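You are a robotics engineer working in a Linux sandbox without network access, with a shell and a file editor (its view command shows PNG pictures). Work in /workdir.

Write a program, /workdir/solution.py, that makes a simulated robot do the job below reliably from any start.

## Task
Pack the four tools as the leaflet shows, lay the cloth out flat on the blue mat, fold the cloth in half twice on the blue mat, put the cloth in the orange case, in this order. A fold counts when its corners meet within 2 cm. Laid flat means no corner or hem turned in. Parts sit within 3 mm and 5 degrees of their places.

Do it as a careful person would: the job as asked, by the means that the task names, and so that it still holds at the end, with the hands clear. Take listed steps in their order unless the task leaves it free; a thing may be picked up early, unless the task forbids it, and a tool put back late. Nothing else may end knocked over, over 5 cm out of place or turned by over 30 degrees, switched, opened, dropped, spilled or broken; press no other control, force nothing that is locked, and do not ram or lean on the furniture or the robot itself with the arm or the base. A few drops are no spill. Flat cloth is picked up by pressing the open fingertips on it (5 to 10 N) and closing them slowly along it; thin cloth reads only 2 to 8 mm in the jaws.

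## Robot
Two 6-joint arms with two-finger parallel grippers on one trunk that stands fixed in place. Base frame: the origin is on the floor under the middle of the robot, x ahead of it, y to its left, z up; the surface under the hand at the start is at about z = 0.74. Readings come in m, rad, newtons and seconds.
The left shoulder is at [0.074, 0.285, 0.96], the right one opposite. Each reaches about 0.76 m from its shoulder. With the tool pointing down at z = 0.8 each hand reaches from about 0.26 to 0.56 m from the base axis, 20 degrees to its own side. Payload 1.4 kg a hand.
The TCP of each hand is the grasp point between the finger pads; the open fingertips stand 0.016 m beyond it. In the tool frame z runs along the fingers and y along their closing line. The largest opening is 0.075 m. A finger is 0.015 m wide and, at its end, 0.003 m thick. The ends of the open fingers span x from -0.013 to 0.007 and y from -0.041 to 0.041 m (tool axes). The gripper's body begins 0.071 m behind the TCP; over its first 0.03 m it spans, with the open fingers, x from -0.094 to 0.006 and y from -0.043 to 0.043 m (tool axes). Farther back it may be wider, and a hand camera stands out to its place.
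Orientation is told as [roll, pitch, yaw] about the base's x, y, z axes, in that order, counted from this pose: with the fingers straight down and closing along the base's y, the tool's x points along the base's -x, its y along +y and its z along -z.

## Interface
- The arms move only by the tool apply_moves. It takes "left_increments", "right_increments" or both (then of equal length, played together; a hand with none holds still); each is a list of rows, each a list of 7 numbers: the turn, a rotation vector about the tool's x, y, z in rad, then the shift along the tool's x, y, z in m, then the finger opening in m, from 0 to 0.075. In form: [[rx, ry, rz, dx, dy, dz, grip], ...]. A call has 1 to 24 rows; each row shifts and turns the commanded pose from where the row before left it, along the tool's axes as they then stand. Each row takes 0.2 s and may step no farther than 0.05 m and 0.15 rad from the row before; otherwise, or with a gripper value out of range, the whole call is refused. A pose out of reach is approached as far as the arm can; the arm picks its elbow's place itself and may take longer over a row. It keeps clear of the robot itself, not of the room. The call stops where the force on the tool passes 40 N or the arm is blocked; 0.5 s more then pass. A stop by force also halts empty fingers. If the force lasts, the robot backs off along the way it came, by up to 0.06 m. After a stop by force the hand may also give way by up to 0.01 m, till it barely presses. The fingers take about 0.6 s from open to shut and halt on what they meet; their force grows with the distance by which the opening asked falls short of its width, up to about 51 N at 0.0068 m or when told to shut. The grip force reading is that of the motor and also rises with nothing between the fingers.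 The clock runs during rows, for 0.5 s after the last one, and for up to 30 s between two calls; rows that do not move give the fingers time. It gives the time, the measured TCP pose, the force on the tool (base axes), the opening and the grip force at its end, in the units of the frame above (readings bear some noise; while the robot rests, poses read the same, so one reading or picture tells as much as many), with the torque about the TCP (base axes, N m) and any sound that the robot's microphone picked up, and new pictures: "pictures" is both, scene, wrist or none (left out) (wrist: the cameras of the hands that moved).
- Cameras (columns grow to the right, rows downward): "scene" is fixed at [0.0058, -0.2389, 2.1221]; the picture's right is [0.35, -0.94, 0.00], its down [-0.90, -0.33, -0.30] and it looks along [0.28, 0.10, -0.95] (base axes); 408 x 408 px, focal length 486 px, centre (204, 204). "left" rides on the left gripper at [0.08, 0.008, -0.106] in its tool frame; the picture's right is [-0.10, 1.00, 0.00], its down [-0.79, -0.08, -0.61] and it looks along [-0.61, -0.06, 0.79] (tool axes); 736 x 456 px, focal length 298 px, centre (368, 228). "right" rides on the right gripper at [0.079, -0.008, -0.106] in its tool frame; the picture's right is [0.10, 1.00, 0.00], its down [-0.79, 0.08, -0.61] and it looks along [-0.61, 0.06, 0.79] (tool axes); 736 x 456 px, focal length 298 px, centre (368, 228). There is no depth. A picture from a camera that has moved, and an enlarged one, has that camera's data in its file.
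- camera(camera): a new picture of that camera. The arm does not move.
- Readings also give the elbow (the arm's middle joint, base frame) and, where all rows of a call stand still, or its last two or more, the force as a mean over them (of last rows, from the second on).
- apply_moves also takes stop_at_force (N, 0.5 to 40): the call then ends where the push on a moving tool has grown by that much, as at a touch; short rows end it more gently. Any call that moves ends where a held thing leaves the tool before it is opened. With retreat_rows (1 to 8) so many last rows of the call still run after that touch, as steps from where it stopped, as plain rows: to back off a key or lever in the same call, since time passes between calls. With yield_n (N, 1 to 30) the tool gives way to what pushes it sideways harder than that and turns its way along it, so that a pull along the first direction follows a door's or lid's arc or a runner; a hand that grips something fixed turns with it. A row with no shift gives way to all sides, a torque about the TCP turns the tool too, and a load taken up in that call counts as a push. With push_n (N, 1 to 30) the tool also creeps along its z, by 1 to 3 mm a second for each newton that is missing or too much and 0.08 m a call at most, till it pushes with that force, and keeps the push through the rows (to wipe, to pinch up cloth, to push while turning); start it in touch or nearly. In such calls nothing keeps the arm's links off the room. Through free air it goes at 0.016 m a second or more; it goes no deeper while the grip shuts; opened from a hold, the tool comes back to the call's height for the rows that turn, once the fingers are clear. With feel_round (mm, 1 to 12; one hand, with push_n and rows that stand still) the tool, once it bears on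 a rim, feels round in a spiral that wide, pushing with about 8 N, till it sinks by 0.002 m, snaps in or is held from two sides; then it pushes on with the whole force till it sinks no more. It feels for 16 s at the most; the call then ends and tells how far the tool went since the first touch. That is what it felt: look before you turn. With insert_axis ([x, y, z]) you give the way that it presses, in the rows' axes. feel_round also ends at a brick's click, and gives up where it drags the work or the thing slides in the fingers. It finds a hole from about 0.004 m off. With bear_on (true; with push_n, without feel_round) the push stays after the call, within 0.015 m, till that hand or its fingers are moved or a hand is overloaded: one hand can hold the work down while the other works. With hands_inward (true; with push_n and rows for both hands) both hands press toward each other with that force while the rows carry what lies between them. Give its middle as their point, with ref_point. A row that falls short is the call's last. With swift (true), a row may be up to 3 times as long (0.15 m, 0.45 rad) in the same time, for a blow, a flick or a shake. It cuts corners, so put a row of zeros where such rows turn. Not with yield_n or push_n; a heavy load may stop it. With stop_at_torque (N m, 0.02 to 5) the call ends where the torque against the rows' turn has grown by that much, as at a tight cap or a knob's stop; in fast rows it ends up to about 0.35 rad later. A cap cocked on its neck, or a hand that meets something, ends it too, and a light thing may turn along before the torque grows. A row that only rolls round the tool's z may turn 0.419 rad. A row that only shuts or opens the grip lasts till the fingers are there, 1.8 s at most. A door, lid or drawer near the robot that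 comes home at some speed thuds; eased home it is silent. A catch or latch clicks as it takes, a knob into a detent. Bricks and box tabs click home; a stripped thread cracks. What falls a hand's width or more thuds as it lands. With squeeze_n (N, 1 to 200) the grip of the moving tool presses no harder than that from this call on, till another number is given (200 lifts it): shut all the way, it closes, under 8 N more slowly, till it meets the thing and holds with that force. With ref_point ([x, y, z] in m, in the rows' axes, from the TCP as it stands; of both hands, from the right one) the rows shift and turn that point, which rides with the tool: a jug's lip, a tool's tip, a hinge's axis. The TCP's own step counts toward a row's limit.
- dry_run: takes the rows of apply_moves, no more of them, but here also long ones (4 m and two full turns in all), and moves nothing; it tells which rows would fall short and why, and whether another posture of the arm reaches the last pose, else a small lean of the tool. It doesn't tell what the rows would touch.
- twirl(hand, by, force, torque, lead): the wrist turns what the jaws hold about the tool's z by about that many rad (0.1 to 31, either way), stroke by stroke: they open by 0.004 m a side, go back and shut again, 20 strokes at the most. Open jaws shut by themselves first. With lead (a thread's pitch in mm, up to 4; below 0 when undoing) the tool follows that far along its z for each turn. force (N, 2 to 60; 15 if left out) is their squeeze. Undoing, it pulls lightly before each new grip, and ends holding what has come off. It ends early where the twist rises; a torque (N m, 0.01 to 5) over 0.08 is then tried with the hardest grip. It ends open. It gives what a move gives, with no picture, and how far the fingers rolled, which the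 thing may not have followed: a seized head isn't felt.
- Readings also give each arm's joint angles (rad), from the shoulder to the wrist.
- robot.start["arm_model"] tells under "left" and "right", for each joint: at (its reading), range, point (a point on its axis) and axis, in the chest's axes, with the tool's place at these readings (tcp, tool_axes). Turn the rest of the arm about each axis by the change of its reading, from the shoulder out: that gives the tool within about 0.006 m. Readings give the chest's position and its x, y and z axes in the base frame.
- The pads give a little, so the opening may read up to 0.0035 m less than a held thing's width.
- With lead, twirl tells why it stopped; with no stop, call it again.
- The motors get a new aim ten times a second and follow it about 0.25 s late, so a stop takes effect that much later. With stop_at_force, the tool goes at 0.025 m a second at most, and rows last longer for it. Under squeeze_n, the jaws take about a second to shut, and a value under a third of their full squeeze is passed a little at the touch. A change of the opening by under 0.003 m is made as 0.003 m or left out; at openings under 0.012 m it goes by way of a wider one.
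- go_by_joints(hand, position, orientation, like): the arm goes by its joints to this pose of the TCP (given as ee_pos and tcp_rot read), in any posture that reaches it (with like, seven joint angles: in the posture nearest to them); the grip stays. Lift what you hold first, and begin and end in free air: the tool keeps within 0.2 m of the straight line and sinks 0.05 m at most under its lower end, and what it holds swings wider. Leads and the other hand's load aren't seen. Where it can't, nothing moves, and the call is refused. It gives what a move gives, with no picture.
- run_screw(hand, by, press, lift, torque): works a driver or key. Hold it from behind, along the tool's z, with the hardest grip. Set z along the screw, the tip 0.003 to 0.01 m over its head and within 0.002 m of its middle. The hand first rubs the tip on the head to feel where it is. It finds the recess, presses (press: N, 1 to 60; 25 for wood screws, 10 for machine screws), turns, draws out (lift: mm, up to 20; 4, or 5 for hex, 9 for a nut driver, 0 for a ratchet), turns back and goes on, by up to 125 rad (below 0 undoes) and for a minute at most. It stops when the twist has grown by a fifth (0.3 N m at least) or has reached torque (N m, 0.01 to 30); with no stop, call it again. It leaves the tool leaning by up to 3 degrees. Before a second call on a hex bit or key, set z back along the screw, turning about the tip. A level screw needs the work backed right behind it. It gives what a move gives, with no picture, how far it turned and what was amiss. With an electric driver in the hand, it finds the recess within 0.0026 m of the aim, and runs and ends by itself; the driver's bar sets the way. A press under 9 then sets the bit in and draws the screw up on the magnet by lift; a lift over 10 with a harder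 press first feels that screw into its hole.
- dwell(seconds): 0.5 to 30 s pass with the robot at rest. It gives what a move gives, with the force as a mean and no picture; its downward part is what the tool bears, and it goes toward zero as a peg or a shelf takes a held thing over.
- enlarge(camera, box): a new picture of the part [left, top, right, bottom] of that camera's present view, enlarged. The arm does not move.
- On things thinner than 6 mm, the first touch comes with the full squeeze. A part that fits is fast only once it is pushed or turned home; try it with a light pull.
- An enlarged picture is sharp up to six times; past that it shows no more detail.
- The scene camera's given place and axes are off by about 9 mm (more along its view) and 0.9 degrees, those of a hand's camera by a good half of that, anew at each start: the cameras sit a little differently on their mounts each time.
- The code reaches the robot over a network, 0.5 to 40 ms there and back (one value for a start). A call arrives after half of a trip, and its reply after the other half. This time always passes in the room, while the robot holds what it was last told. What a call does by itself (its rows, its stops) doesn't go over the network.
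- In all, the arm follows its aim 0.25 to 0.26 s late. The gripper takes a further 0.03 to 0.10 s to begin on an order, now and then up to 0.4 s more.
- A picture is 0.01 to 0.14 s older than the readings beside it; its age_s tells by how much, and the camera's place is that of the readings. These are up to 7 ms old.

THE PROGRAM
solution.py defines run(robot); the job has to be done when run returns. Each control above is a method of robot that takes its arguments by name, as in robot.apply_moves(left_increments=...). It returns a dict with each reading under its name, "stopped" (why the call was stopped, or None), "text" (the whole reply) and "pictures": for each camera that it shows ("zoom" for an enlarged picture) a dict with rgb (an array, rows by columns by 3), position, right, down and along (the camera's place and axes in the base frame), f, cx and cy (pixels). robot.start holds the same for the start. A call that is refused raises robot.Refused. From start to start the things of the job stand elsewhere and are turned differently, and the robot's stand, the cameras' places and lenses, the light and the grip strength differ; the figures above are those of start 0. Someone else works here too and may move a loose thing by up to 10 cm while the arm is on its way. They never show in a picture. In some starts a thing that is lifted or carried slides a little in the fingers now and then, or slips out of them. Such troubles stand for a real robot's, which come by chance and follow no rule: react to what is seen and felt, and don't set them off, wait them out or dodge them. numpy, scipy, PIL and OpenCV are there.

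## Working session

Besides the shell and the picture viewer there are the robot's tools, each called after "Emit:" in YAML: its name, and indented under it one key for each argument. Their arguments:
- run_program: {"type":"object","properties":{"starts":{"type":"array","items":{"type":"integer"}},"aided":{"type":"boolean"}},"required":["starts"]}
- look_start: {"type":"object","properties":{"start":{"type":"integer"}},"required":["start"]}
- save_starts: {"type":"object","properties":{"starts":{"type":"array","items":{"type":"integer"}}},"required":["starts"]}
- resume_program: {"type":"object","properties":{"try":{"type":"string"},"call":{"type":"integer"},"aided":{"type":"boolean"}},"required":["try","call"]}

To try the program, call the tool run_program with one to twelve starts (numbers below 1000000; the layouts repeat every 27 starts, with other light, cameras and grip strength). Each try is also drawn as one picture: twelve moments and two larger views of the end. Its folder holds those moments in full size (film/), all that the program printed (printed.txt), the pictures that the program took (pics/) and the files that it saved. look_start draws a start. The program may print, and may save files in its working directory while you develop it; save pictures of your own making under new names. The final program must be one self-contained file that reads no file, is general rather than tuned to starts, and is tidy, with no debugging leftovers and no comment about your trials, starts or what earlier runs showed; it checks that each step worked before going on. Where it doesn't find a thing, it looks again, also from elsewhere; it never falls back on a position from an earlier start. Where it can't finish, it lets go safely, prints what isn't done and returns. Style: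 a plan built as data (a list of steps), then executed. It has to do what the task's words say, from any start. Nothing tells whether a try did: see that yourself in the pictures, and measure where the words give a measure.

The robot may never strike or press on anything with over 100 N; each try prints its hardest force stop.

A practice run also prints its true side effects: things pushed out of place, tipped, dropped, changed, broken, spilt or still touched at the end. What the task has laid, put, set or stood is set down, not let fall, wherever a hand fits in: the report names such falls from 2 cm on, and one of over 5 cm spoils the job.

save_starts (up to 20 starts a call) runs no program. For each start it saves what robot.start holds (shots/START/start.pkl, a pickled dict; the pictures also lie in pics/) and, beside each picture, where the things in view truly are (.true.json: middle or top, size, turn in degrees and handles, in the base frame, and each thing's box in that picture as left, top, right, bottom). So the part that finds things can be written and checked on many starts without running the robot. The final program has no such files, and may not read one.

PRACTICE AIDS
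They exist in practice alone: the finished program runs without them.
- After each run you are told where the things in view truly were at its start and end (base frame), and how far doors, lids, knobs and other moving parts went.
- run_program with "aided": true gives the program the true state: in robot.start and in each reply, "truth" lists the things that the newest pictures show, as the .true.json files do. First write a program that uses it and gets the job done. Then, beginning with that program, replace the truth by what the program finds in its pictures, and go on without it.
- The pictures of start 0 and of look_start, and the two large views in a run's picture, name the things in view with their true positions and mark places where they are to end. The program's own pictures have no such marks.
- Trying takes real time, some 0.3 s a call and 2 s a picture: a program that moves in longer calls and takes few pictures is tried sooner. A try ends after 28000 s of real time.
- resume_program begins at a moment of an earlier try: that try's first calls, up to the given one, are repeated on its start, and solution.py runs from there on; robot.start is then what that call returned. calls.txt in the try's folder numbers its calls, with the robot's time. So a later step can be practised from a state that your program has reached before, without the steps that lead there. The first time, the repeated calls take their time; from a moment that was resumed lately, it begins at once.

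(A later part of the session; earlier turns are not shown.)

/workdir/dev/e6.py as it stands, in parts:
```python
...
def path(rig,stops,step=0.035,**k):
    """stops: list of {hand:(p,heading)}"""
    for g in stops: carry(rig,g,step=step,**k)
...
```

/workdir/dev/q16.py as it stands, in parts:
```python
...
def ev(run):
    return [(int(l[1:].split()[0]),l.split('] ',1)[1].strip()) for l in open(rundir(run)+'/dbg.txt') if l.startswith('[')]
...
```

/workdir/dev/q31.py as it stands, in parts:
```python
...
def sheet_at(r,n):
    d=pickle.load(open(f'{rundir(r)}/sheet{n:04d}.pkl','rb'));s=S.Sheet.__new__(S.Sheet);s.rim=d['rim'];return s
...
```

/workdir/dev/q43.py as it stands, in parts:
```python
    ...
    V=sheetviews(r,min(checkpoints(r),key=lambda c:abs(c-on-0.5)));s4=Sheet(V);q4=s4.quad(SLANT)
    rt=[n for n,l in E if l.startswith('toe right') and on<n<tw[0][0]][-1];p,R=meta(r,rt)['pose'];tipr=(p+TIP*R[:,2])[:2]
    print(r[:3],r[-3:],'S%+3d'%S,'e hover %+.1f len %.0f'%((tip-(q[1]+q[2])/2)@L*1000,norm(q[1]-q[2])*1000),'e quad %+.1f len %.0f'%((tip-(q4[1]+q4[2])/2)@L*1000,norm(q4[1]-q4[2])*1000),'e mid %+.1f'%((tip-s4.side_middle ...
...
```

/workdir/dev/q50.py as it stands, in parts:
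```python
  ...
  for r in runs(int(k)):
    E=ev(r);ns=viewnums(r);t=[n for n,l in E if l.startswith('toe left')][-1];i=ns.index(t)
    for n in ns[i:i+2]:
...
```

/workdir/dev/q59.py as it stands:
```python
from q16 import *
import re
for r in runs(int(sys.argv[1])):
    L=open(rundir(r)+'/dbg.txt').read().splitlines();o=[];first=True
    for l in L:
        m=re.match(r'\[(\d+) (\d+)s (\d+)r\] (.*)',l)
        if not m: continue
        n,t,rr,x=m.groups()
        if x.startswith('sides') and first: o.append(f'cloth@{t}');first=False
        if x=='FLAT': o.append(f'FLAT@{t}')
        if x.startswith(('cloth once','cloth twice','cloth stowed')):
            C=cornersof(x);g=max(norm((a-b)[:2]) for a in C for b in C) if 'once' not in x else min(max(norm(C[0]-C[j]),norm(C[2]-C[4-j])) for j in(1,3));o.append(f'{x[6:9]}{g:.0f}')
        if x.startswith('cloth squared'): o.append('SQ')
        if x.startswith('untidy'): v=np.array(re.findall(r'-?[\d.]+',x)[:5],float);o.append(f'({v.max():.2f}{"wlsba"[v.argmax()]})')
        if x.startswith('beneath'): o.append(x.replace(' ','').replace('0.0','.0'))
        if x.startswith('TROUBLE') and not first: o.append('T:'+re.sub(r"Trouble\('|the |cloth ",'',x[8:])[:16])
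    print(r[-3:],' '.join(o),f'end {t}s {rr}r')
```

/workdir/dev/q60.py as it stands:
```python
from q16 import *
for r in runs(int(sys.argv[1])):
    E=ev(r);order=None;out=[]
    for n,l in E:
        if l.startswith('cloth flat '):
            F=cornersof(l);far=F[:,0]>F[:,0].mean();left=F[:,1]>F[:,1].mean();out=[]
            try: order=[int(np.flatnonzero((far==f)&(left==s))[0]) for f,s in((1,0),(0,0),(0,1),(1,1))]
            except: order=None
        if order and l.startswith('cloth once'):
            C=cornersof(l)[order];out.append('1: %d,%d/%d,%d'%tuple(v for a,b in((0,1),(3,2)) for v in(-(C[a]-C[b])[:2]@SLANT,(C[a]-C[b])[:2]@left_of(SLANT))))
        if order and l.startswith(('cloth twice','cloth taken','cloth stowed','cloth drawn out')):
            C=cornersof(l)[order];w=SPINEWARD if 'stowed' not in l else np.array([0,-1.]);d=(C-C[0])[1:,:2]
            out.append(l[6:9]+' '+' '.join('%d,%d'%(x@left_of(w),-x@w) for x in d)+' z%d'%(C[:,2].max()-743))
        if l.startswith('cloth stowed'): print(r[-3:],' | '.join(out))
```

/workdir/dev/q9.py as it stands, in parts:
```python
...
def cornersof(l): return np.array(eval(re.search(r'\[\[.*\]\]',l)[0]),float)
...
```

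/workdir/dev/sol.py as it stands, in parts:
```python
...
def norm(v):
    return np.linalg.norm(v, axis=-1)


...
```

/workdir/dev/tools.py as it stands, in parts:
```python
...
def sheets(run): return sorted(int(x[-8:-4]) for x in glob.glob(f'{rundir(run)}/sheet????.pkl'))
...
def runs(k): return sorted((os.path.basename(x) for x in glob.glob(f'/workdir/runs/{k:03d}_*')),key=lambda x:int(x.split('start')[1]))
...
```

Emit:
run_program:
  starts: [110,111,114,117,120,121,123,125,127,129,130,133]
  aided: true

```text
start 110: the program ran to its end; ended at 533 s after 316 calls; force stops 0; side effects: none; picture: runs/076_start110/film.png
truly, at the start (base frame, m): screen spray middle [0.632, -0.193, 0.793], turned 69.0 degrees; module puller middle [0.444, -0.443, 0.772], turned 116.0 degrees; dusting brush middle [0.7, -0.346, 0.785], turned -54.0 degrees; pocket torch middle [0.633, -0.304, 0.782], turned 54.0 degrees; cloth middle [0.461, 0.434, 0.763], its own corners [[0.353, 0.464, 0.741], [0.417, 0.401, 0.74], [0.546, 0.362, 0.741], [0.45, 0.505, 0.741]], 22% lying open; blue mat top [0.41, 0.06, 0.742], turned -90.0 degrees; orange case top [0.338, -0.275, 0.744], turned -90.0 degrees; service case middle [0.375, -0.275, 0.758], turned -90.0 degrees; brush holder middle [0.57, -0.245, 0.749], turned -90.0 degrees
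truly, at the end (base frame, m): screen spray middle [0.632, -0.193, 0.793], turned 69.0 degrees; module puller middle [0.444, -0.443, 0.772], turned 116.0 degrees; dusting brush middle [0.7, -0.346, 0.785], turned -54.0 degrees; pocket torch middle [0.633, -0.304, 0.782], turned 54.0 degrees; cloth middle [0.416, 0.035, 0.747], its own corners [[0.486, -0.097, 0.756], [0.269, 0.058, 0.748], [0.263, 0.061, 0.748], [0.485, -0.098, 0.757]], 44% lying open; blue mat top [0.41, 0.06, 0.742], turned -90.0 degrees; orange case top [0.338, -0.275, 0.744], turned -90.0 degrees; case leaflet middle [0.773, -0.053, 0.873], turned -89.0 degrees; service case middle [0.375, -0.275, 0.758], turned -90.0 degrees; brush holder middle [0.57, -0.245, 0.749], turned -90.0 degrees
Could not fold the cloth once: the cloth could not be pinched.
flaw 1.33
Could not fold the cloth again: the doubled cloth could not be pinched.
flaw 2.09
Could not check the first fold: not neat.
EXC _Time('time') [89, 2718, 2366, 2794]

start 111: the program ran to its end; ended at 355 s after 222 calls; force stops 0; side effects: none; picture: runs/076_start111/film.png
truly, at the start (base frame, m): screen spray middle [0.679, -0.375, 0.793], turned 37.0 degrees; module puller middle [0.414, -0.425, 0.772], turned -51.0 degrees; dusting brush middle [0.527, -0.386, 0.785], turned 127.0 degrees; pocket torch middle [0.65, -0.131, 0.782], turned -123.0 degrees; cloth middle [0.403, 0.462, 0.76], its own corners [[0.29, 0.493, 0.741], [0.358, 0.43, 0.741], [0.481, 0.433, 0.741], [0.425, 0.594, 0.751]], 25% lying open; blue mat top [0.36, 0.11, 0.742], turned -90.0 degrees; orange case top [0.288, -0.225, 0.744], turned -90.0 degrees; service case middle [0.325, -0.225, 0.758], turned -90.0 degrees;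 brush holder middle [0.52, -0.195, 0.749], turned -90.0 degrees; case leaflet middle [0.704, 0.135, 0.873], turned -89.0 degrees
truly, at the end (base frame, m): screen spray middle [0.679, -0.375, 0.793], turned 37.0 degrees; module puller middle [0.414, -0.425, 0.772], turned -51.0 degrees; dusting brush middle [0.527, -0.386, 0.785], turned 127.0 degrees; pocket torch middle [0.65, -0.131, 0.782], turned -123.0 degrees; cloth middle [0.288, -0.237, 0.748], its own corners [[0.217, -0.16, 0.752], [0.221, -0.164, 0.745], [0.217, -0.166, 0.745], [0.217, -0.161, 0.745]], 26% lying open; blue mat top [0.36, 0.11, 0.742], turned -90.0 degrees; orange case top [0.288, -0.225, 0.744], turned -90.0 degrees; service case middle [0.325, -0.225, 0.758], turned -90.0 degrees; brush holder middle [0.52, -0.195, 0.749], turned -90.0 degrees
flaw 0.82
flaw 0.55
All done.

start 114: the program ran to its end; ended at 452 s after 277 calls; force stops 0; side effects: none; picture: runs/076_start114/film.png
truly, at the start (base frame, m): screen spray middle [0.571, -0.488, 0.793], turned 163.0 degrees; module puller middle [0.749, -0.353, 0.772], turned -27.0 degrees; dusting brush middle [0.598, -0.424, 0.785], turned 156.0 degrees; pocket torch middle [0.376, -0.491, 0.782], turned 157.0 degrees; cloth middle [0.391, 0.401, 0.76], its own corners [[0.288, 0.435, 0.741], [0.347, 0.375, 0.741], [0.472, 0.389, 0.741], [0.39, 0.488, 0.741]], 22% lying open; blue mat top [0.41, 0.01, 0.742], turned -90.0 degrees; orange case top [0.338, -0.325, 0.744], turned -90.0 degrees; service case middle [0.375, -0.325, 0.758], turned -90.0 degrees; brush holder middle [0.57, -0.295, 0.749], turned -90.0 degrees
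truly, at the end (base frame, m): screen spray middle [0.571, -0.488, 0.793], turned 163.0 degrees; module puller middle [0.749, -0.353, 0.772], turned -27.0 degrees; dusting brush middle [0.598, -0.424, 0.785], turned 156.0 degrees; pocket torch middle [0.376, -0.491, 0.782], turned 157.0 degrees; cloth middle [0.333, -0.336, 0.748], its own corners [[0.266, -0.261, 0.747], [0.27, -0.264, 0.745], [0.268, -0.255, 0.756], [0.28, -0.271, 0.751]], 25% lying open; blue mat top [0.41, 0.01, 0.742], turned -90.0 degrees; orange case top [0.338, -0.325, 0.744], turned -90.0 degrees; service case middle [0.375, -0.325, 0.758], turned -90.0 degrees; brush holder middle [0.57, -0.295, 0.749], turned -90.0 degrees; scrap tray middle [0.43, 0.595, 0.755], turned -90.0 degrees
flaw 0.82
flaw 0.86
All done.

start 117: the program ran to its end; ended at 472 s after 223 calls; force stops 0; side effects: none; picture: runs/076_start117/film.png
truly, at the start (base frame, m): screen spray middle [0.582, -0.278, 0.793], turned 96.0 degrees; module puller middle [0.432, -0.398, 0.772], turned -124.0 degrees; dusting brush middle [0.714, -0.212, 0.785], turned -136.0 degrees; pocket torch middle [0.6, -0.184, 0.782], turned 84.0 degrees; cloth middle [0.367, 0.474, 0.759], its own corners [[0.238, 0.457, 0.745], [0.309, 0.434, 0.741], [0.449, 0.408, 0.741], [0.386, 0.531, 0.763]], 28% lying open; blue mat top [0.36, 0.11, 0.742], turned -90.0 degrees; orange case top [0.288, -0.225, 0.744], turned -90.0 degrees; service case middle [0.325, -0.225, 0.758], turned -90.0 degrees; brush holder middle [0.52, -0.195, 0.749], turned -90.0 degrees; case leaflet middle [0.701, 0.152, 0.873], turned -91.0 degrees
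truly, at the end (base frame, m): screen spray middle [0.582, -0.278, 0.793], turned 96.0 degrees; module puller middle [0.432, -0.398, 0.772], turned -124.0 degrees; dusting brush middle [0.714, -0.212, 0.785], turned -136.0 degrees; cloth middle [0.437, 0.095, 0.751], its own corners [[0.537, -0.031, 0.743], [0.27, 0.002, 0.743], [0.348, 0.175, 0.743], [0.512, 0.143, 0.743]], 52% lying open; blue mat top [0.36, 0.11, 0.742], turned -90.0 degrees; orange case top [0.288, -0.225, 0.744], turned -90.0 degrees; case leaflet middle [0.701, 0.152, 0.873], turned -91.0 degrees; brush holder middle [0.52, -0.195, 0.749], turned -90.0 degrees; service case middle [0.325, -0.225, 0.758], turned -90.0 degrees
EXC _Time('time') [89, 2718, 2366, 2794]

start 120: the program ran to its end; ended at 464 s after 266 calls; force stops 0; side effects: none; picture: runs/076_start120/film.png
truly, at the start (base frame, m): screen spray middle [0.61, -0.463, 0.793], turned -37.0 degrees; module puller middle [0.695, -0.345, 0.772], turned 145.0 degrees; dusting brush middle [0.587, -0.3, 0.785], turned -177.0 degrees; pocket torch middle [0.545, -0.362, 0.782], turned 134.0 degrees; cloth middle [0.421, 0.413, 0.76], its own corners [[0.311, 0.414, 0.741], [0.374, 0.382, 0.741], [0.491, 0.346, 0.742], [0.475, 0.528, 0.743]], 23% lying open; blue mat top [0.36, 0.06, 0.742], turned -90.0 degrees; orange case top [0.288, -0.275, 0.744], turned -90.0 degrees; service case middle [0.325, -0.275, 0.758], turned -90.0 degrees; brush holder middle [0.52, -0.245, 0.749], turned -90.0 degrees; case leaflet middle [0.702, 0.046, 0.873], turned -83.0 degrees
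truly, at the end (base frame, m): screen spray middle [0.61, -0.463, 0.793], turned -37.0 degrees; module puller middle [0.695, -0.345, 0.772], turned 145.0 degrees; dusting brush middle [0.587, -0.3, 0.785], turned -177.0 degrees; pocket torch middle [0.545, -0.362, 0.782], turned 134.0 degrees; cloth middle [0.283, -0.293, 0.747], its own corners [[0.226, -0.212, 0.745], [0.207, -0.227, 0.747], [0.208, -0.214, 0.75], [0.217, -0.214, 0.745]], 26% lying open; blue mat top [0.36, 0.06, 0.742], turned -90.0 degrees; orange case top [0.288, -0.275, 0.744], turned -90.0 degrees; service case middle [0.325, -0.275, 0.758], turned -90.0 degrees; brush holder middle [0.52, -0.245, 0.749], turned -90.0 degrees; scrap tray middle [0.38, 0.645, 0.755], turned -90.0 degrees
flaw 0.68
flaw 2.13
All done.

start 121: the program ran to its end; ended at 488 s after 301 calls; force stops 0; side effects: none; picture: runs/076_start121/film.png
truly, at the start (base frame, m): screen spray middle [0.717, -0.465, 0.793], turned -5.0 degrees; module puller middle [0.717, -0.384, 0.772], turned -145.0 degrees; dusting brush middle [0.627, -0.166, 0.786], turned 14.0 degrees; pocket torch middle [0.471, -0.486, 0.782], turned 123.0 degrees; cloth middle [0.379, 0.335, 0.762], its own corners [[0.296, 0.416, 0.745], [0.313, 0.333, 0.741], [0.425, 0.234, 0.741], [0.428, 0.415, 0.741]], 24% lying open; blue mat top [0.41, 0.01, 0.742], turned -90.0 degrees; orange case top [0.338, -0.325, 0.744], turned -90.0 degrees; service case middle [0.375, -0.325, 0.758], turned -90.0 degrees; brush holder middle [0.57, -0.295, 0.749], turned -90.0 degrees
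truly, at the end (base frame, m): screen spray middle [0.717, -0.465, 0.793], turned -5.0 degrees; module puller middle [0.717, -0.384, 0.772], turned -145.0 degrees; dusting brush middle [0.627, -0.166, 0.786], turned 14.0 degrees; pocket torch middle [0.471, -0.486, 0.782], turned 123.0 degrees; cloth middle [0.334, -0.328, 0.748], its own corners [[0.254, -0.268, 0.747], [0.277, -0.259, 0.744], [0.25, -0.25, 0.745], [0.259, -0.251, 0.746]], 27% lying open; blue mat top [0.41, 0.01, 0.742], turned -90.0 degrees; orange case top [0.338, -0.325, 0.744], turned -90.0 degrees; service case middle [0.375, -0.325, 0.758], turned -90.0 degrees; brush holder middle [0.57, -0.295, 0.749], turned -90.0 degrees; scrap tray middle [0.43, 0.595, 0.755], turned -90.0 degrees
flaw 0.77
Could not fold the cloth again: the doubled cloth could not be pinched.
flaw 2.93
Could not check the first fold: not neat.
flaw 0.8
flaw 1.24
All done.

start 123: the program ran to its end; ended at 545 s after 336 calls; force stops 0; side effects: none; picture: runs/076_start123/film.png
truly, at the start (base frame, m): screen spray middle [0.414, -0.522, 0.793], turned 106.0 degrees; module puller middle [0.717, -0.384, 0.772], turned 157.0 degrees; dusting brush middle [0.506, -0.399, 0.785], turned -156.0 degrees; pocket torch middle [0.511, -0.227, 0.782], turned -91.0 degrees; cloth middle [0.39, 0.369, 0.76], its own corners [[0.28, 0.369, 0.748], [0.345, 0.346, 0.741], [0.482, 0.304, 0.741], [0.431, 0.493, 0.741]], 24% lying open; blue mat top [0.36, 0.01, 0.742], turned -90.0 degrees; orange case top [0.288, -0.325, 0.744], turned -90.0 degrees; service case middle [0.325, -0.325, 0.758], turned -90.0 degrees; brush holder middle [0.52, -0.295, 0.749], turned -90.0 degrees; case leaflet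 middle [0.697, -0.016, 0.873], turned -93.0 degrees
truly, at the end (base frame, m): screen spray middle [0.414, -0.522, 0.793], turned 106.0 degrees; module puller middle [0.717, -0.384, 0.772], turned 157.0 degrees; dusting brush middle [0.506, -0.399, 0.785], turned -156.0 degrees; pocket torch middle [0.511, -0.227, 0.782], turned -91.0 degrees; cloth middle [0.355, 0.069, 0.748], its own corners [[0.247, 0.048, 0.744], [0.258, 0.088, 0.748], [0.266, 0.1, 0.75], [0.265, 0.11, 0.745]], 28% lying open; blue mat top [0.36, 0.01, 0.742], turned -90.0 degrees; orange case top [0.288, -0.325, 0.744], turned -90.0 degrees; service case middle [0.325, -0.325, 0.758], turned -90.0 degrees; brush holder middle [0.52, -0.295, 0.749], turned -90.0 degrees
flaw 0.88
Could not fold the cloth again: the doubled cloth could not be pinched.
flaw 3.05
Could not check the first fold: not neat.
flaw 1.2
Could not smooth the folded cloth: the fold is not neat.
EXC _Time('time') [89, 2718, 2366, 2794]

start 125: the program ran to its end; ended at 507 s after 275 calls; force stops 0; side effects: none; picture: runs/076_start125/film.png
truly, at the start (base frame, m): screen spray middle [0.67, -0.183, 0.793], turned -32.0 degrees; module puller middle [0.637, -0.461, 0.772], turned 11.0 degrees; dusting brush middle [0.514, -0.168, 0.785], turned -16.0 degrees; pocket torch middle [0.54, -0.485, 0.782], turned 21.0 degrees; cloth middle [0.296, 0.383, 0.759], its own corners [[0.181, 0.414, 0.745], [0.226, 0.362, 0.742], [0.376, 0.317, 0.741], [0.405, 0.48, 0.741]], 27% lying open; blue mat top [0.36, 0.06, 0.742], turned -90.0 degrees; orange case top [0.288, -0.275, 0.744], turned -90.0 degrees; service case middle [0.325, -0.275, 0.758], turned -90.0 degrees; brush holder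 middle [0.52, -0.245, 0.749], turned -90.0 degrees
truly, at the end (base frame, m): screen spray middle [0.67, -0.183, 0.793], turned -32.0 degrees; dusting brush middle [0.514, -0.168, 0.785], turned -16.0 degrees; pocket torch middle [0.54, -0.485, 0.782], turned 21.0 degrees; cloth middle [0.458, 0.024, 0.752], its own corners [[0.526, 0.083, 0.743], [0.349, -0.016, 0.747], [0.57, -0.093, 0.743], [0.546, 0.183, 0.743]], 42% lying open; blue mat top [0.36, 0.06, 0.742], turned -90.0 degrees; orange case top [0.288, -0.275, 0.744], turned -90.0 degrees; brush holder middle [0.52, -0.245, 0.749], turned -90.0 degrees; case leaflet middle [0.716, 0.13, 0.873], turned -88.0 degrees; service case middle [0.325, -0.275, 0.758], turned -90.0 degrees
flaw 0.87
Could not smooth the folded cloth: the fold is not neat.
EXC _Time('time') [89, 2718, 2366, 2794]

start 127: the program ran to its end; ended at 507 s after 297 calls; force stops 0; side effects: none; picture: runs/076_start127/film.png
truly, at the start (base frame, m): screen spray middle [0.516, -0.313, 0.793], turned 119.0 degrees; module puller middle [0.67, -0.451, 0.772], turned 154.0 degrees; dusting brush middle [0.628, -0.616, 0.785], turned -130.0 degrees; pocket torch middle [0.621, -0.359, 0.782], turned -44.0 degrees; cloth middle [0.374, 0.294, 0.762], its own corners [[0.271, 0.285, 0.75], [0.329, 0.274, 0.741], [0.466, 0.254, 0.741], [0.373, 0.389, 0.741]], 21% lying open; blue mat top [0.36, -0.09, 0.742], turned -90.0 degrees; orange case top [0.288, -0.425, 0.744], turned -90.0 degrees; service case middle [0.325, -0.425, 0.758], turned -90.0 degrees; brush holder middle [0.52, -0.395, 0.749], turned -90.0 degrees
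truly, at the end (base frame, m): screen spray middle [0.516, -0.313, 0.793], turned 119.0 degrees; module puller middle [0.67, -0.451, 0.772], turned 154.0 degrees; dusting brush middle [0.628, -0.616, 0.785], turned -130.0 degrees; pocket torch middle [0.621, -0.359, 0.782], turned -44.0 degrees; cloth middle [0.348, -0.008, 0.748], its own corners [[0.236, -0.016, 0.743], [0.251, -0.003, 0.755], [0.256, 0.024, 0.743], [0.251, 0.02, 0.744]], 27% lying open; blue mat top [0.36, -0.09, 0.742], turned -90.0 degrees; orange case top [0.288, -0.425, 0.744], turned -90.0 degrees; service case middle [0.325, -0.425, 0.758], turned -90.0 degrees; brush holder middle [0.52, -0.395, 0.749], turned -90.0 degrees
flaw 0.55
Could not smooth the folded cloth: the fold is not neat.
EXC _Time('time') [89, 2718, 2366, 2794]

start 129: the program ran to its end; ended at 550 s after 307 calls; force stops 0; side effects: none; picture: runs/076_start129/film.png
truly, at the start (base frame, m): screen spray middle [0.677, -0.191, 0.793], turned -82.0 degrees; module puller middle [0.771, -0.362, 0.772], turned -9.0 degrees; dusting brush middle [0.511, -0.464, 0.785], turned 25.0 degrees; pocket torch middle [0.724, -0.267, 0.782], turned -36.0 degrees; cloth middle [0.405, 0.409, 0.759], its own corners [[0.278, 0.442, 0.745], [0.349, 0.39, 0.741], [0.469, 0.353, 0.741], [0.425, 0.484, 0.752]], 26% lying open; blue mat top [0.46, 0.06, 0.742], turned -90.0 degrees; orange case top [0.388, -0.275, 0.744], turned -90.0 degrees; service case middle [0.425, -0.275, 0.758], turned -90.0 degrees; brush holder middle [0.62, -0.245, 0.749], turned -90.0 degrees
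truly, at the end (base frame, m): screen spray middle [0.677, -0.191, 0.793], turned -82.0 degrees; module puller middle [0.771, -0.362, 0.772], turned -9.0 degrees; dusting brush middle [0.511, -0.464, 0.785], turned 25.0 degrees; pocket torch middle [0.724, -0.267, 0.782], turned -36.0 degrees; cloth middle [0.389, -0.29, 0.748], its own corners [[0.33, -0.202, 0.75], [0.325, -0.211, 0.745], [0.322, -0.216, 0.745], [0.341, -0.208, 0.757]], 25% lying open; blue mat top [0.46, 0.06, 0.742], turned -90.0 degrees; orange case top [0.388, -0.275, 0.744], turned -90.0 degrees; service case middle [0.425, -0.275, 0.758], turned -90.0 degrees
flaw 0.67
flaw 0.55
All done.

start 130: the program ran to its end; ended at 520 s after 305 calls; force stops 0; side effects: none; picture: runs/076_start130/film.png
truly, at the start (base frame, m): screen spray middle [0.535, -0.602, 0.793], turned 158.0 degrees; module puller middle [0.628, -0.546, 0.772], turned -159.0 degrees; dusting brush middle [0.564, -0.457, 0.785], turned 24.0 degrees; pocket torch middle [0.606, -0.399, 0.782], turned 109.0 degrees; cloth middle [0.333, 0.251, 0.763], its own corners [[0.256, 0.331, 0.742], [0.29, 0.271, 0.74], [0.358, 0.16, 0.742], [0.368, 0.308, 0.741]], 18% lying open; blue mat top [0.36, -0.09, 0.742], turned -90.0 degrees; orange case top [0.288, -0.425, 0.744], turned -90.0 degrees; service case middle [0.325, -0.425, 0.758], turned -90.0 degrees; brush holder middle [0.52, -0.395, 0.749], turned -90.0 degrees
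truly, at the end (base frame, m): screen spray middle [0.535, -0.602, 0.793], turned 158.0 degrees; module puller middle [0.628, -0.546, 0.772], turned -159.0 degrees; dusting brush middle [0.564, -0.457, 0.785], turned 24.0 degrees; pocket torch middle [0.606, -0.399, 0.782], turned 109.0 degrees; cloth middle [0.38, -0.046, 0.748], its own corners [[0.453, -0.192, 0.743], [0.45, -0.169, 0.746], [0.242, -0.025, 0.744], [0.234, -0.023, 0.751]], 41% lying open; blue mat top [0.36, -0.09, 0.742], turned -90.0 degrees; orange case top [0.288, -0.425, 0.744], turned -90.0 degrees; service case middle [0.325, -0.425, 0.758], turned -90.0 degrees; brush holder middle [0.52, -0.395, 0.749], turned -90.0 degrees; case leaflet middle [0.689, -0.145, 0.873], turned -97.0 degrees
flaw 0.69
Could not fold the cloth again: the doubled cloth could not be pinched.
flaw 3.38
Could not check the first fold: not neat.
EXC _Time('time') [89, 2718, 2366, 2794]

start 133: the program ran to its end; ended at 606 s after 352 calls; force stops 0; side effects: none; picture: runs/076_start133/film.png
truly, at the start (base frame, m): screen spray middle [0.729, -0.4, 0.793], turned 149.0 degrees; module puller middle [0.536, -0.54, 0.772], turned 120.0 degrees; dusting brush middle [0.585, -0.384, 0.785], turned -17.0 degrees; pocket torch middle [0.596, -0.29, 0.782], turned 98.0 degrees; cloth middle [0.357, 0.32, 0.757], its own corners [[0.227, 0.315, 0.745], [0.3, 0.292, 0.74], [0.446, 0.263, 0.743], [0.423, 0.455, 0.741]], 33% lying open; blue mat top [0.36, -0.04, 0.742], turned -90.0 degrees; orange case top [0.288, -0.375, 0.744], turned -90.0 degrees; service case middle [0.325, -0.375, 0.758], turned -90.0 degrees; brush holder middle [0.52, -0.345, 0.749], turned -90.0 degrees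; case leaflet middle [0.689, -0.037, 0.873], turned -91.0 degrees
truly, at the end (base frame, m): screen spray middle [0.729, -0.4, 0.793], turned 149.0 degrees; module puller middle [0.536, -0.54, 0.772], turned 120.0 degrees; dusting brush middle [0.585, -0.384, 0.785], turned -17.0 degrees; pocket torch middle [0.596, -0.29, 0.782], turned 98.0 degrees; cloth middle [0.298, -0.351, 0.756], its own corners [[0.29, -0.239, 0.797], [0.299, -0.25, 0.801], [0.23, -0.28, 0.756], [0.212, -0.366, 0.745]], 29% lying open; blue mat top [0.36, -0.04, 0.742], turned -90.0 degrees; orange case top [0.288, -0.375, 0.744], turned -90.0 degrees; service case middle [0.325, -0.375, 0.758], turned -90.0 degrees; brush holder middle [0.52, -0.345, 0.749], turned -90.0 degrees
flaw 1.11
flaw 2.68
All done.
```

```bash
cd /workdir/dev; python q60.py 076; python q59.py 076 | cut -c1-900; for s in 110 121 123 130; do grep -h -B14 "doubled cloth could not" ../runs/076_start$s/dbg.txt | grep "shut\|beneath\|cloth pinched" | cut -c1-200;  done; grep -h "beneath" ../runs/07[56]_start*/dbg.txt | cut -d] -f2- | tr '\n' ';'
```

```text
111 1: -1,-1/-2,-4 | twi -4,-15 3,2 -1,2 z6 | tak -4,-12 -1,2 -1,3 z6 | dra -1,-5 -3,2 -2,3 z5 | twi -1,-5 -3,2 -2,3 z5 | tak 0,-12 0,9 0,7 z5 | sto 4,2 0,6 0,5 z9
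114 1: -3,0/-17,-13 | twi 0,-9 8,3 21,-12 z14 | tak 0,-10 7,3 20,-7 z15 | dra -1,-5 4,1 18,-9 z14 | twi -1,-5 4,1 18,-9 z14 | tak 0,-6 7,3 20,-7 z15 | sto 4,-3 2,6 14,-10 z13
120 1: -2,3/-2,3 | twi 14,5 -13,-17 -12,0 z4 | tak 15,4 -15,-16 -12,0 z5 | dra 15,3 -14,-15 -10,0 z5 | twi 15,3 -14,-15 -10,0 z5 | tak 16,2 -14,-13 -10,2 z4 | sto 9,2 -10,-13 -9,0 z7
121 1: -7,-9/-11,-4 | twi 39,-10 13,2 11,4 z1 | tak 39,-10 12,4 12,4 z2 | dra 37,-14 9,-6 12,2 z2 | twi 37,-14 9,-6 12,2 z2 | tak 37,-14 7,-5 12,3 z2 | sto 27,-9 4,-18 9,-1 z4
129 1: -2,7/0,4 | twi -1,-6 13,2 0,6 z13 | tak 0,-5 15,3 2,7 z14 | dra -1,-5 15,1 3,7 z14 | twi -1,-5 15,1 3,7 z14 | tak -1,-10 15,6 3,11 z13 | sto -3,-5 16,3 5,9 z14
133 1: -8,-7/0,-3 | twi 26,-31 3,9 8,15 z6 | tak 26,-34 3,11 5,14 z3 | dra 13,-58 2,7 5,11 z4 | twi 13,-58 2,7 5,11 z4 | tak 12,-57 3,10 5,11 z3 | sto -78,-127 -60,-41 9,-11 z58
110 cloth@12 FLAT@404 T:could not be pin FLAT@449 onc8 (1.33b) beneath0.83[.0017,.0023] T:doubled could no onc7 (2.09a) T:not neat') ['_so end 533s 1345r
111 cloth@12 FLAT@209 onc7 (0.82a) beneath0.33[.0016,.0026] twi19 (0.68b) twi8 (0.55s) sto6 end 355s 1013r
114 cloth@11 FLAT@298 onc22 (0.82b) beneath.01[.0017,.002] twi25 (0.95s) twi21 (0.86b) sto20 end 452s 1269r
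117 cloth@12 T:slipped out of f T:slipped out of f end 472s 1425r
120 cloth@12 FLAT@316 onc5 (0.68a) beneath0.31[.0048,.0022] twi36 (1.23b) twi36 (2.13b) sto24 end 464s 1263r
121 cloth@8 FLAT@158 onc20 (0.77b) beneath1.0[.0017,.0] T:doubled could no onc29 (2.93s) T:not neat') ['_so FLAT@336 onc14 (0.80b) beneath0.43[.0014,.0025] twi40 (1.88s) twi40 (1.24s) sto28 end 488s 1288r
123 cloth@10 FLAT@251 onc5 (0.88a) beneath0.68[.0023,.004] T:doubled could no onc16 (3.05s) T:not neat') ['_so FLAT@458 onc28 (1.20s) beneath.04[.0017,.0017] twi65 (4.38w) T:fold is not neat end 545s 1315r
125 cloth@11 FLAT@181 onc10 (0.87a) beneath.06[.0019,.0024] twi23 (3.20s) T:fold is not neat end 507s 1467r
127 cloth@10 FLAT@419 onc15 (0.55w) beneath.0[.0018,.0028] twi45 (3.33s) T:fold is not neat end 507s 1350r
129 cloth@9 FLAT@400 onc11 (0.67b) beneath.02[.0018,.0022] twi18 (0.65s) twi18 (0.55b) sto21 end 550s 1481r
130 cloth@10 FLAT@441 onc9 (0.69b) beneath0.78[.0018,.0012] T:doubled could no onc23 (3.38s) T:not neat') ['_so end 520s 1360r
133 cloth@10 T:slipped out of f FLAT@434 onc15 (1.11b) beneath0.18[.0023,.0023] twi50 (1.59b) twi70 (2.68b) sto149 end 606s 1567r
[301 505s 1288r] shut {'right': (0.0023, [-2.0, 0.0, -1.0]), 'left': (0.0038, [-1.0, 1.0, -2.0])}
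[303 507s 1297r] beneath 0.83 [0.0017, 0.0023]
[303 507s 1297r] cloth pinched [[487, -96, 757], [269, 57, 747], [263, 61, 747], [485, -97, 758]] 0.45 0.78
[121 212s 647r] shut {'right': (0.0, [-3.0, -2.0, -3.0]), 'left': (0.0017, [3.0, -5.0, -0.0])}
[123 214s 654r] beneath 1.0 [0.0017, 0.0]
[123 214s 654r] cloth pinched [[247, 61, 743], [492, -80, 757], [509, -99, 743], [245, 65, 743]] 0.47 0.782
[178 307s 778r] shut {'right': (0.005, [0.0, 0.0, -1.0]), 'left': (0.0, [4.0, 0.0, -2.0])}
[187 316s 817r] shut {'left': (0.0023, [-5.0, 4.0, -0.0])}
[189 318s 825r] beneath 0.68 [0.0023, 0.004]
[189 318s 825r] cloth pinched [[436, -131, 743], [441, -118, 744], [220, 41, 745], [218, 39, 744]] 0.42 0.784
[292 494s 1292r] shut {'right': (0.0054, [-2.0, 1.0, -0.0]), 'left': (0.0054, [-2.0, -0.0, -1.0])}
[294 496s 1303r] beneath 0.78 [0.0018, 0.0012]
[294 496s 1303r] cloth pinched [[450, -194, 743], [446, -172, 746], [240, -21, 744], [233, -20, 751]] 0.42 0.787
 beneath 0.14 [0.002, 0.002]; beneath 0.46 [0.0013, 0.0]; beneath 0.02 [0.0058, 0.0024]; beneath 0.15 [0.0018, 0.0024]; beneath 1.0 [0.002, 0.0]; beneath 0.14 [0.0017, 0.0028]; beneath 0.58 [0.0018, 0.0013]; beneath 0.94 [0.0031, 0.0005]; beneath 0.33 [0.0021, 0.0026]; beneath 0.16 [0.0019, 0.0026]; beneath 0.43 [0.0019, 0.0033]; beneath 0.2 [0.0017, 0.0032]; beneath 0.52 [0.0015, 0.0022]; beneath 0.25 [0.0016, 0.0031]; beneath 0.21 [0.0053, 0.0024]; beneath 0.83 [0.0017, 0.0023]; beneath 0.33 [0.0016, 0.0026]; beneath 0.01 [0.0017, 0.002]; beneath 0.31 [0.0048, 0.0022]; beneath 1.0 [0.0017, 0.0]; beneath 0.43 [0.0014, 0.0025]; beneath 0.68 [0.0023, 0.004]; beneath 0.04 [0.0017, 0.0017]; beneath 0.06 [0.0019, 0.0024]; beneath 0.0 [0.0018, 0.0028]; beneath 0.02 [0.0018, 0.0022]; beneath 0.78 [0.0018, 0.0012]; beneath 0.18 [0.0023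, 0.0023];
```

```bash
cd /workdir/dev; cat q52.py; cat q53.py; for s in 120 121 125 127 133; do echo $s; grep -h -A14 "beneath" ../runs/076_start$s/dbg.txt | grep "cloth \|tight\|!!\|untidy" | tail -6| cut -c1-200;  done
```

```text
from tools import *
from q16 import ev,cornersof
import sol as S
def packet(r,k=0,tag='cloth twice',res=0.0007,half=0.125):
    E=ev(r);n,l=[(n,l) for n,l in E if l.startswith(tag)][k];C=cornersof(l)/1000
    s=[x for x in sheets(r) if x<=n][-1];d=pickle.load(open(f'{rundir(r)}/sheet{s:04d}.pkl','rb'));rim=d['rim'];c=rim.mean(0)
    vs=[fullview(r,m) for m in d['views']]
    g=np.arange(-half,half,res);U,V=np.meshgrid(g,g);P=c+U[...,None]*left_of(SPINEWARD)*-1+V[...,None]*-SPINEWARD
    v=max(vs,key=lambda v:v.free(v.pixels(at(rim,0.746))).mean()-norm(v.p[:2]-c))
    im=v.sample(v.rgb,v.pixels(at(P,0.746)));y=im[...,:2].sum(-1);m=np.median(y[S.is_yellowish(im)])
    im=np.clip(128+(y-m)/m*330,0,255)[...,None].repeat(3,2).astype(np.uint8).copy()
    px=lambda p:np.round(np.c_[(half-(p-c)@left_of(SPINEWARD))/res,(half-(p-c)@SPINEWARD)/res]).astype(np.int32)
    cv2.polylines(im,[px(rim)],True,(0,255,255),1)
    t=v.d['truth']['blue mat']['top'];mt=v.d['mat'];Q=S.place(mt,C[:,:2]-t[:2])
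    for z,u in zip(np.argsort(np.argsort(C[:,2])),px(Q)): cv2.circle(im,tuple(u),3,[(255,0,0),(0,255,0),(255,0,255),(0,0,255)][z],-1)
    cv2.putText(im,r[:3]+r[-4:],(2,14),0,0.5,(255,255,255),1);return im
if __name__=='__main__':
    show([packet(f'{a[:3]}_start{a[4:7]}',int(a[8:] or 0)) for a in sys.argv[1:]],4)
from tools import *
from q16 import ev,cornersof
import sol as S
def packet(r,s,res=0.0007,half=0.125,which=None):
    d=pickle.load(open(f'{rundir(r)}/sheet{s:04d}.pkl','rb'));rim=d['rim'];c=rim.mean(0);out=[]
    g=np.arange(-half,half,res);U,V=np.meshgrid(g,g);P=c+U[...,None]*left_of(SPINEWARD)*-1+V[...,None]*-SPINEWARD
    for m in d['views'][:4]:
        v=fullview(r,m);im=np.clip(v.sample(v.rgb,v.pixels(at(P,0.744)))[...,::-1]*1.1,0,255).astype(np.uint8).copy()
        px=lambda p:np.round(np.c_[(half-(p-c)@left_of(SPINEWARD))/res,(half-(p-c)@SPINEWARD)/res]).astype(np.int32)
        cv2.polylines(im,[px(rim)],True,(0,0,255),1);e=px(v.p[None,:2])[0];cv2.line(im,(178,178),tuple(e),(255,255,255),1)
        cv2.putText(im,f'{r[:3]} {m}',(2,14),0,0.5,(255,255,255),1);out.append(im)
    return out
if __name__=='__main__':
    show(sum([packet(a.split(':')[0],int(a.split(':')[1])) for a in sys.argv[1:]],[]),4)
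120
[213 370s 1030r] cloth pinched [[451, -103, 747], [234, 36, 743], [220, 48, 746], [450, -107, 746]] 0.45 0.781
[215 375s 1049r] cloth hung [[257, 158, 776], [233, 156, 810], [229, 156, 787], [239, 145, 785]] 0.09 0.944
[216 380s 1066r] cloth laid [[267, 140, 743], [257, 105, 744], [248, 120, 748], [258, 127, 743]] 0.24 0.774
[218 384s 1081r] cloth released [[267, 140, 743], [257, 105, 744], [248, 120, 747], [258, 127, 743]] 0.26 0.765
[224 391s 1093r] cloth twice [[267, 140, 743], [257, 105, 744], [248, 120, 747], [258, 127, 743]] 0.26 0.765
[225 393s 1094r] untidy [0.01 0.71 0.77 1.23 0.22] 0.243
121
[248 394s 1060r] cloth pinched [[244, 37, 743], [482, -95, 750], [488, -102, 743], [249, 42, 743]] 0.44 0.779
[250 399s 1081r] cloth hung [[200, 124, 785], [222, 111, 790], [203, 100, 779], [213, 112, 780]] 0.08 0.94
[251 404s 1101r] cloth laid [[228, 88, 744], [256, 92, 742], [218, 78, 743], [225, 88, 743]] 0.25 0.771
[253 407s 1112r] cloth released [[228, 88, 744], [256, 92, 742], [218, 78, 743], [225, 88, 743]] 0.26 0.771
[259 414s 1123r] cloth twice [[228, 88, 744], [256, 92, 742], [218, 78, 743], [225, 88, 743]] 0.26 0.771
[260 416s 1124r] untidy [1.21 0.38 1.88 1.12 0.15] 0.244
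125
[145 242s 633r] cloth pinched [[235, 49, 744], [459, -94, 753], [457, -109, 743], [234, 50, 743]] 0.43 0.787
[147 247s 654r] cloth hung [[203, 176, 791], [233, 146, 787], [195, 157, 788], [201, 174, 788]] 0.1 0.945
[148 251s 672r] cloth laid [[237, 133, 745], [245, 127, 743], [225, 116, 745], [234, 134, 743]] 0.24 0.778
[150 255s 688r] cloth released [[236, 133, 745], [245, 127, 743], [225, 116, 745], [234, 134, 743]] 0.26 0.775
[156 261s 699r] cloth twice [[236, 133, 745], [245, 127, 743], [225, 116, 745], [234, 134, 743]] 0.26 0.775
[157 263s 700r] untidy [1.62 0.4  3.2  1.26 0.25] 0.243
127
[285 485s 1290r] cloth pinched [[229, -35, 743], [241, -32, 753], [453, -181, 748], [450, -186, 743]] 0.44 0.784
[287 490s 1310r] cloth hung [[191, 49, 803], [195, 64, 809], [253, 43, 774], [238, 45, 775]] 0.1 0.941
[288 494s 1326r] cloth laid [[232, -16, 743], [247, -6, 758], [256, 24, 743], [248, 19, 744]] 0.25 0.776
[290 498s 1339r] cloth released [[236, -16, 743], [251, -3, 755], [256, 24, 743], [251, 20, 744]] 0.27 0.771
[296 506s 1349r] cloth twice [[236, -16, 743], [251, -3, 755], [256, 24, 743], [251, 20, 744]] 0.27 0.771
[297 507s 1350r] untidy [2.48 0.56 3.33 2.09 0.59] 0.254
133
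[298 509s 1338r] cloth pinched [[423, -134, 743], [221, 18, 743], [222, 17, 744], [415, -119, 755]] 0.39 0.789
[300 514s 1357r] cloth hung [[251, 80, 783], [248, 97, 793], [241, 95, 796], [282, 79, 802]] 0.1 0.946
[301 518s 1377r] cloth laid [[277, 38, 747], [272, 55, 743], [272, 56, 747], [319, 26, 743]] 0.25 0.786
[303 522s 1388r] cloth released [[278, 37, 749], [276, 54, 743], [275, 47, 749], [318, 26, 743]] 0.26 0.785
[309 530s 1399r] cloth twice [[278, 37, 749], [276, 54, 743], [275, 47, 749], [318, 26, 743]] 0.26 0.785
[310 531s 1400r] untidy [0.9  0.3  0.92 1.59 0.06] 0.247
```

```bash
cd /workdir/dev; python - <<'E'
import re,glob
from q16 import *
rows=[]
for k in(73,74,75,76):
  for r in runs(k):
    E=ev(r);t=[];tl=None
    for i,(n,l) in enumerate(E):
        if l.startswith('cloth once'): t=[]
        if l.startswith('toe right'): t.append([float(x) for x in l.split('[')[1].split(']')[0].split()])
        if l.startswith('toe left'): tl=[float(x) for x in l.split('[')[1].split(']')[0].split()]
        if l.startswith('shut') and 'right' in l: sh=re.findall(r"\((\S+), (\[.*?\])",l)
        if l.startswith('beneath'):
            g=next((cornersof(x) for _,x in E[i:i+14] if x.startswith('cloth laid')),None)
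            g=-1 if g is None else max(np.linalg.norm((a-b)[:2]) for a in g for b in g)
            rows.append((float(l.split()[1]),r[1:3]+r[-3:],len(t),'in %.1f bare %.1f'%(t[-2][0],t[-2][3]),'| in %.1f bare %.1f lat %.1f z %.1f'%(t[-1][0],t[-1][3],t[-1][1],t[-1][4]),sh[0][0],sh[0][1].replace('.0',''),'L %.1f %.1f'%(tl[0],tl[1]),sh[1][0],sh[1][1].replace('.0',''),'gap %d'%g))
for x in sorted(rows): print(*x)
E
python - <<'E'
import sys;sys.path.insert(0,'/workdir/dev')
import os;os.chdir('/workdir/dev')
from q31 import *
for k in(75,76):
  for r in runs(k):
    E=ev(r);o=[];on=False;sh=sheets(r)
    for n,l in E:
        if l.startswith('TROUBLE') and 'neat' in l: on=True;o.append('\n  >>')
        if l.startswith('FLAT') and on: on=False;o.append('FLAT')
        if not on: continue
        if l.startswith('edge'): o.append('LAY'+('d' if 'True' in l else ''))
        if l.startswith('apex'): o.append('OPEN')
        if l.startswith('slide'): o.append('s')
        if l.startswith('checkpoint') and 'spreading' in l:
            s=sheet_at(r,max(k for k in sh if k<=n));o.append('%d'%(cv2.contourArea((s.rim*1000).astype(np.float32))/308**2*100))
    if o: print(r[1:3],r[-3:],*o)
E
```

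```text
0.0 73110 6 in 3.0 bare 6.4 | in 3.0 bare 4.8 lat -0.1 z -1.2 0.0063 [-1, 1, -1] L 4.2 -2.4 0.0019 [-4, 2, -3] gap 13
0.0 76127 5 in 5.4 bare 9.6 | in 4.6 bare 7.6 lat 2.8 z 0.2 0.0035 [-1, 1, -0] L 3.0 0.2 0.0018 [-1, 1, -1] gap 46
0.01 76114 6 in 1.4 bare 5.2 | in 0.2 bare 3.2 lat -1.4 z -0.4 0.0047 [0, 0, -1] L 2.6 0.8 0.0017 [-1, 1, 0] gap 26
0.02 75401 4 in 1.4 bare 6.8 | in -0.6 bare 6.8 lat 0.2 z -1.0 0.0079 [-0, -0, -1] L 3.4 0.5 0.0067 [-1, 1, 0] gap 19
0.02 76129 5 in 2.2 bare 6.0 | in 1.0 bare 8.0 lat -3.2 z 0.3 0.0067 [1, -1, -0] L 3.0 1.0 0.0065 [-3, 2, -1] gap 17
0.04 76123 4 in 4.2 bare 9.2 | in 3.8 bare 7.2 lat 0.1 z -0.9 0.005 [-1, 1, -1] L 3.8 -0.1 0.0017 [-1, 1, -2] gap 65
0.06 76125 6 in 6.6 bare 11.6 | in 6.2 bare 10.0 lat -6.7 z 0.3 0.007 [3, -2, -0] L 3.8 -0.5 0.0038 [-2, -4, 0] gap 22
0.14 75400 5 in 2.6 bare 6.4 | in 2.2 bare 6.8 lat 0.3 z 0.8 0.0023 [0, -0, 1] L 4.2 -1.9 0.0023 [-2, 0, -1] gap 22
0.14 75404 6 in 3.4 bare 10.8 | in 3.0 bare 6.8 lat 5.0 z -2.9 0.0034 [-1, 1, -2] L 2.2 -1.0 0.0056 [4, -3, -0] gap 18
0.15 75402 5 in 1.8 bare 7.2 | in 1.4 bare 6.8 lat -3.4 z 0.0 0.007 [2, -1, -0] L 1.0 -0.4 0.0073 [-1, 2, 0] gap 17
0.16 75406 6 in 2.2 bare 8.0 | in 1.8 bare 5.2 lat 0.9 z -1.6 0.0033 [-9, 5, -2] L 3.4 -2.0 0.007 [-3, 0, -2] gap 14
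0.18 76133 5 in 5.8 bare 12.0 | in 5.8 bare 8.8 lat 7.1 z -1.6 0.0053 [-2, 0, -1] L 5.0 -2.2 0.0 [-2, 2, -2] gap 55
0.2 75407 6 in 3.4 bare 7.6 | in 3.0 bare 8.8 lat 0.5 z -1.7 0.0038 [-0, -0, -2] L 4.2 -1.1 0.0042 [3, -1, -1] gap 28
0.21 75410 5 in 5.0 bare 10.4 | in 5.0 bare 10.0 lat -1.2 z 0.2 0.0077 [-1, 0, 0] L 4.2 -2.2 0.0057 [-0, 1, 0] gap 16
0.25 75409 6 in 5.0 bare 13.2 | in 5.4 bare 13.2 lat 0.4 z -0.4 0.0035 [1, -0, -1] L 4.2 1.6 0.0082 [4, -2, -0] gap 20
0.31 76120 7 in 3.8 bare 7.2 | in 3.4 bare 8.0 lat -0.6 z -1.3 0.0026 [1, -1, -1] L 4.2 -2.9 0.0052 [0, -0, -1] gap 36
0.33 75405 5 in 5.8 bare 10.0 | in 5.0 bare 0.0 lat -0.4 z -2.3 0.0075 [-2, 1, -2] L 3.4 -1.8 0.0021 [1, -1, 0] gap 28
0.33 76111 7 in 5.8 bare 8.4 | in 5.8 bare 8.0 lat 1.6 z -1.5 0.0029 [-0, -0, -2] L 2.2 -1.9 0.0064 [-1, 1, -1] gap 20
0.43 75406 6 in 2.6 bare 8.4 | in 2.6 bare 9.2 lat -0.5 z -1.6 0.0041 [-0, -0, -2] L 2.2 1.9 0.0063 [-3, 1, -2] gap 40
0.43 76121 5 in 2.2 bare 7.2 | in 2.2 bare 6.4 lat -1.4 z -2.0 0.0025 [-2, 0, -2] L 2.2 -1.3 0.0014 [5, -4, -0] gap 40
0.46 75401 5 in 2.2 bare 6.0 | in 1.8 bare 6.8 lat 1.2 z -1.0 0.0079 [-1, 1, -1] L 3.4 -1.8 0.0013 [2, -0, 0] gap -1
0.52 75408 6 in 4.2 bare 10.8 | in 3.8 bare 7.6 lat -1.6 z -1.1 0.0025 [-0, 1, -1] L 4.2 -2.7 0.0057 [-2, 1, -1] gap 43
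0.58 75405 6 in 1.0 bare 3.6 | in 0.2 bare 5.6 lat 1.2 z -2.1 0.0068 [-11, 6, -2] L 3.8 -0.4 0.0062 [3, -2, 0] gap 158
0.68 76123 5 in 3.8 bare 7.2 | in 3.0 bare 7.6 lat 1.4 z -1.2 0.005 [0, 0, -1] L 5.4 -2.4 0.0 [4, 0, -2] gap -1
0.78 76130 4 in 2.6 bare 6.0 | in 1.8 bare 5.2 lat 3.5 z -0.1 0.0054 [-2, 1, -0] L 4.2 -1.3 0.0054 [-2, -0, -1] gap -1
0.83 76110 5 in 3.4 bare 11.2 | in 3.4 bare 10.8 lat 5.8 z -1.3 0.0023 [-2, 0, -1] L 3.0 -0.8 0.0038 [-1, 1, -2] gap -1
0.94 75405 4 in 3.0 bare 8.0 | in 2.2 bare 7.2 lat 5.7 z -2.4 0.0016 [-4, 1, -3] L 1.4 -0.5 0.0047 [-2, 1, 0] gap -1
1.0 75403 5 in 1.0 bare 4.8 | in -0.6 bare 3.2 lat -1.6 z -0.8 0.0 [-2, -3, -1] L 2.2 1.6 0.007 [-2, 3, -2] gap -1
1.0 76121 4 in 1.0 bare 5.2 | in 0.2 bare 6.0 lat -0.1 z -2.3 0.0 [-3, -2, -3] L 4.2 -1.1 0.0017 [3, -5, -0] gap -1
75 402 
  >> 25 OPEN 48 LAY 46 LAYd 48 LAYd 53 LAY 72 LAY 69 LAY 64 LAY 83 s 91 92 s 95
75 405 
  >> 27 LAY 43 LAY 28 LAYd 28 OPEN 41 LAY 31 LAYd 59 LAY 73 LAY 78 LAY 88 s 98 100 s 100 s 100 FLAT
75 406 
  >> 24 OPEN 23 LAYd 41 OPEN 36 LAY 34 LAYd 35 LAYd 52 LAY 70 LAY 79 LAY 90 s 99 98 s 100 FLAT
75 408 
  >> 25 OPEN 26 LAY 33 LAY 41 LAY 72 LAY 64 LAY 64 LAY 77 LAY 23 OPEN 33 LAY 60 LAY
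76 110 
  >>
76 121 
  >> 46 LAY 92 s 98 s 98 s 99 s 100 FLAT
76 123 
  >> 40 LAY 89 s 92 93 s 97 97 FLAT 
  >>
76 125 
  >> 23 OPEN 21 LAY 13 OPEN
76 127 
  >>
76 130 
  >>
```

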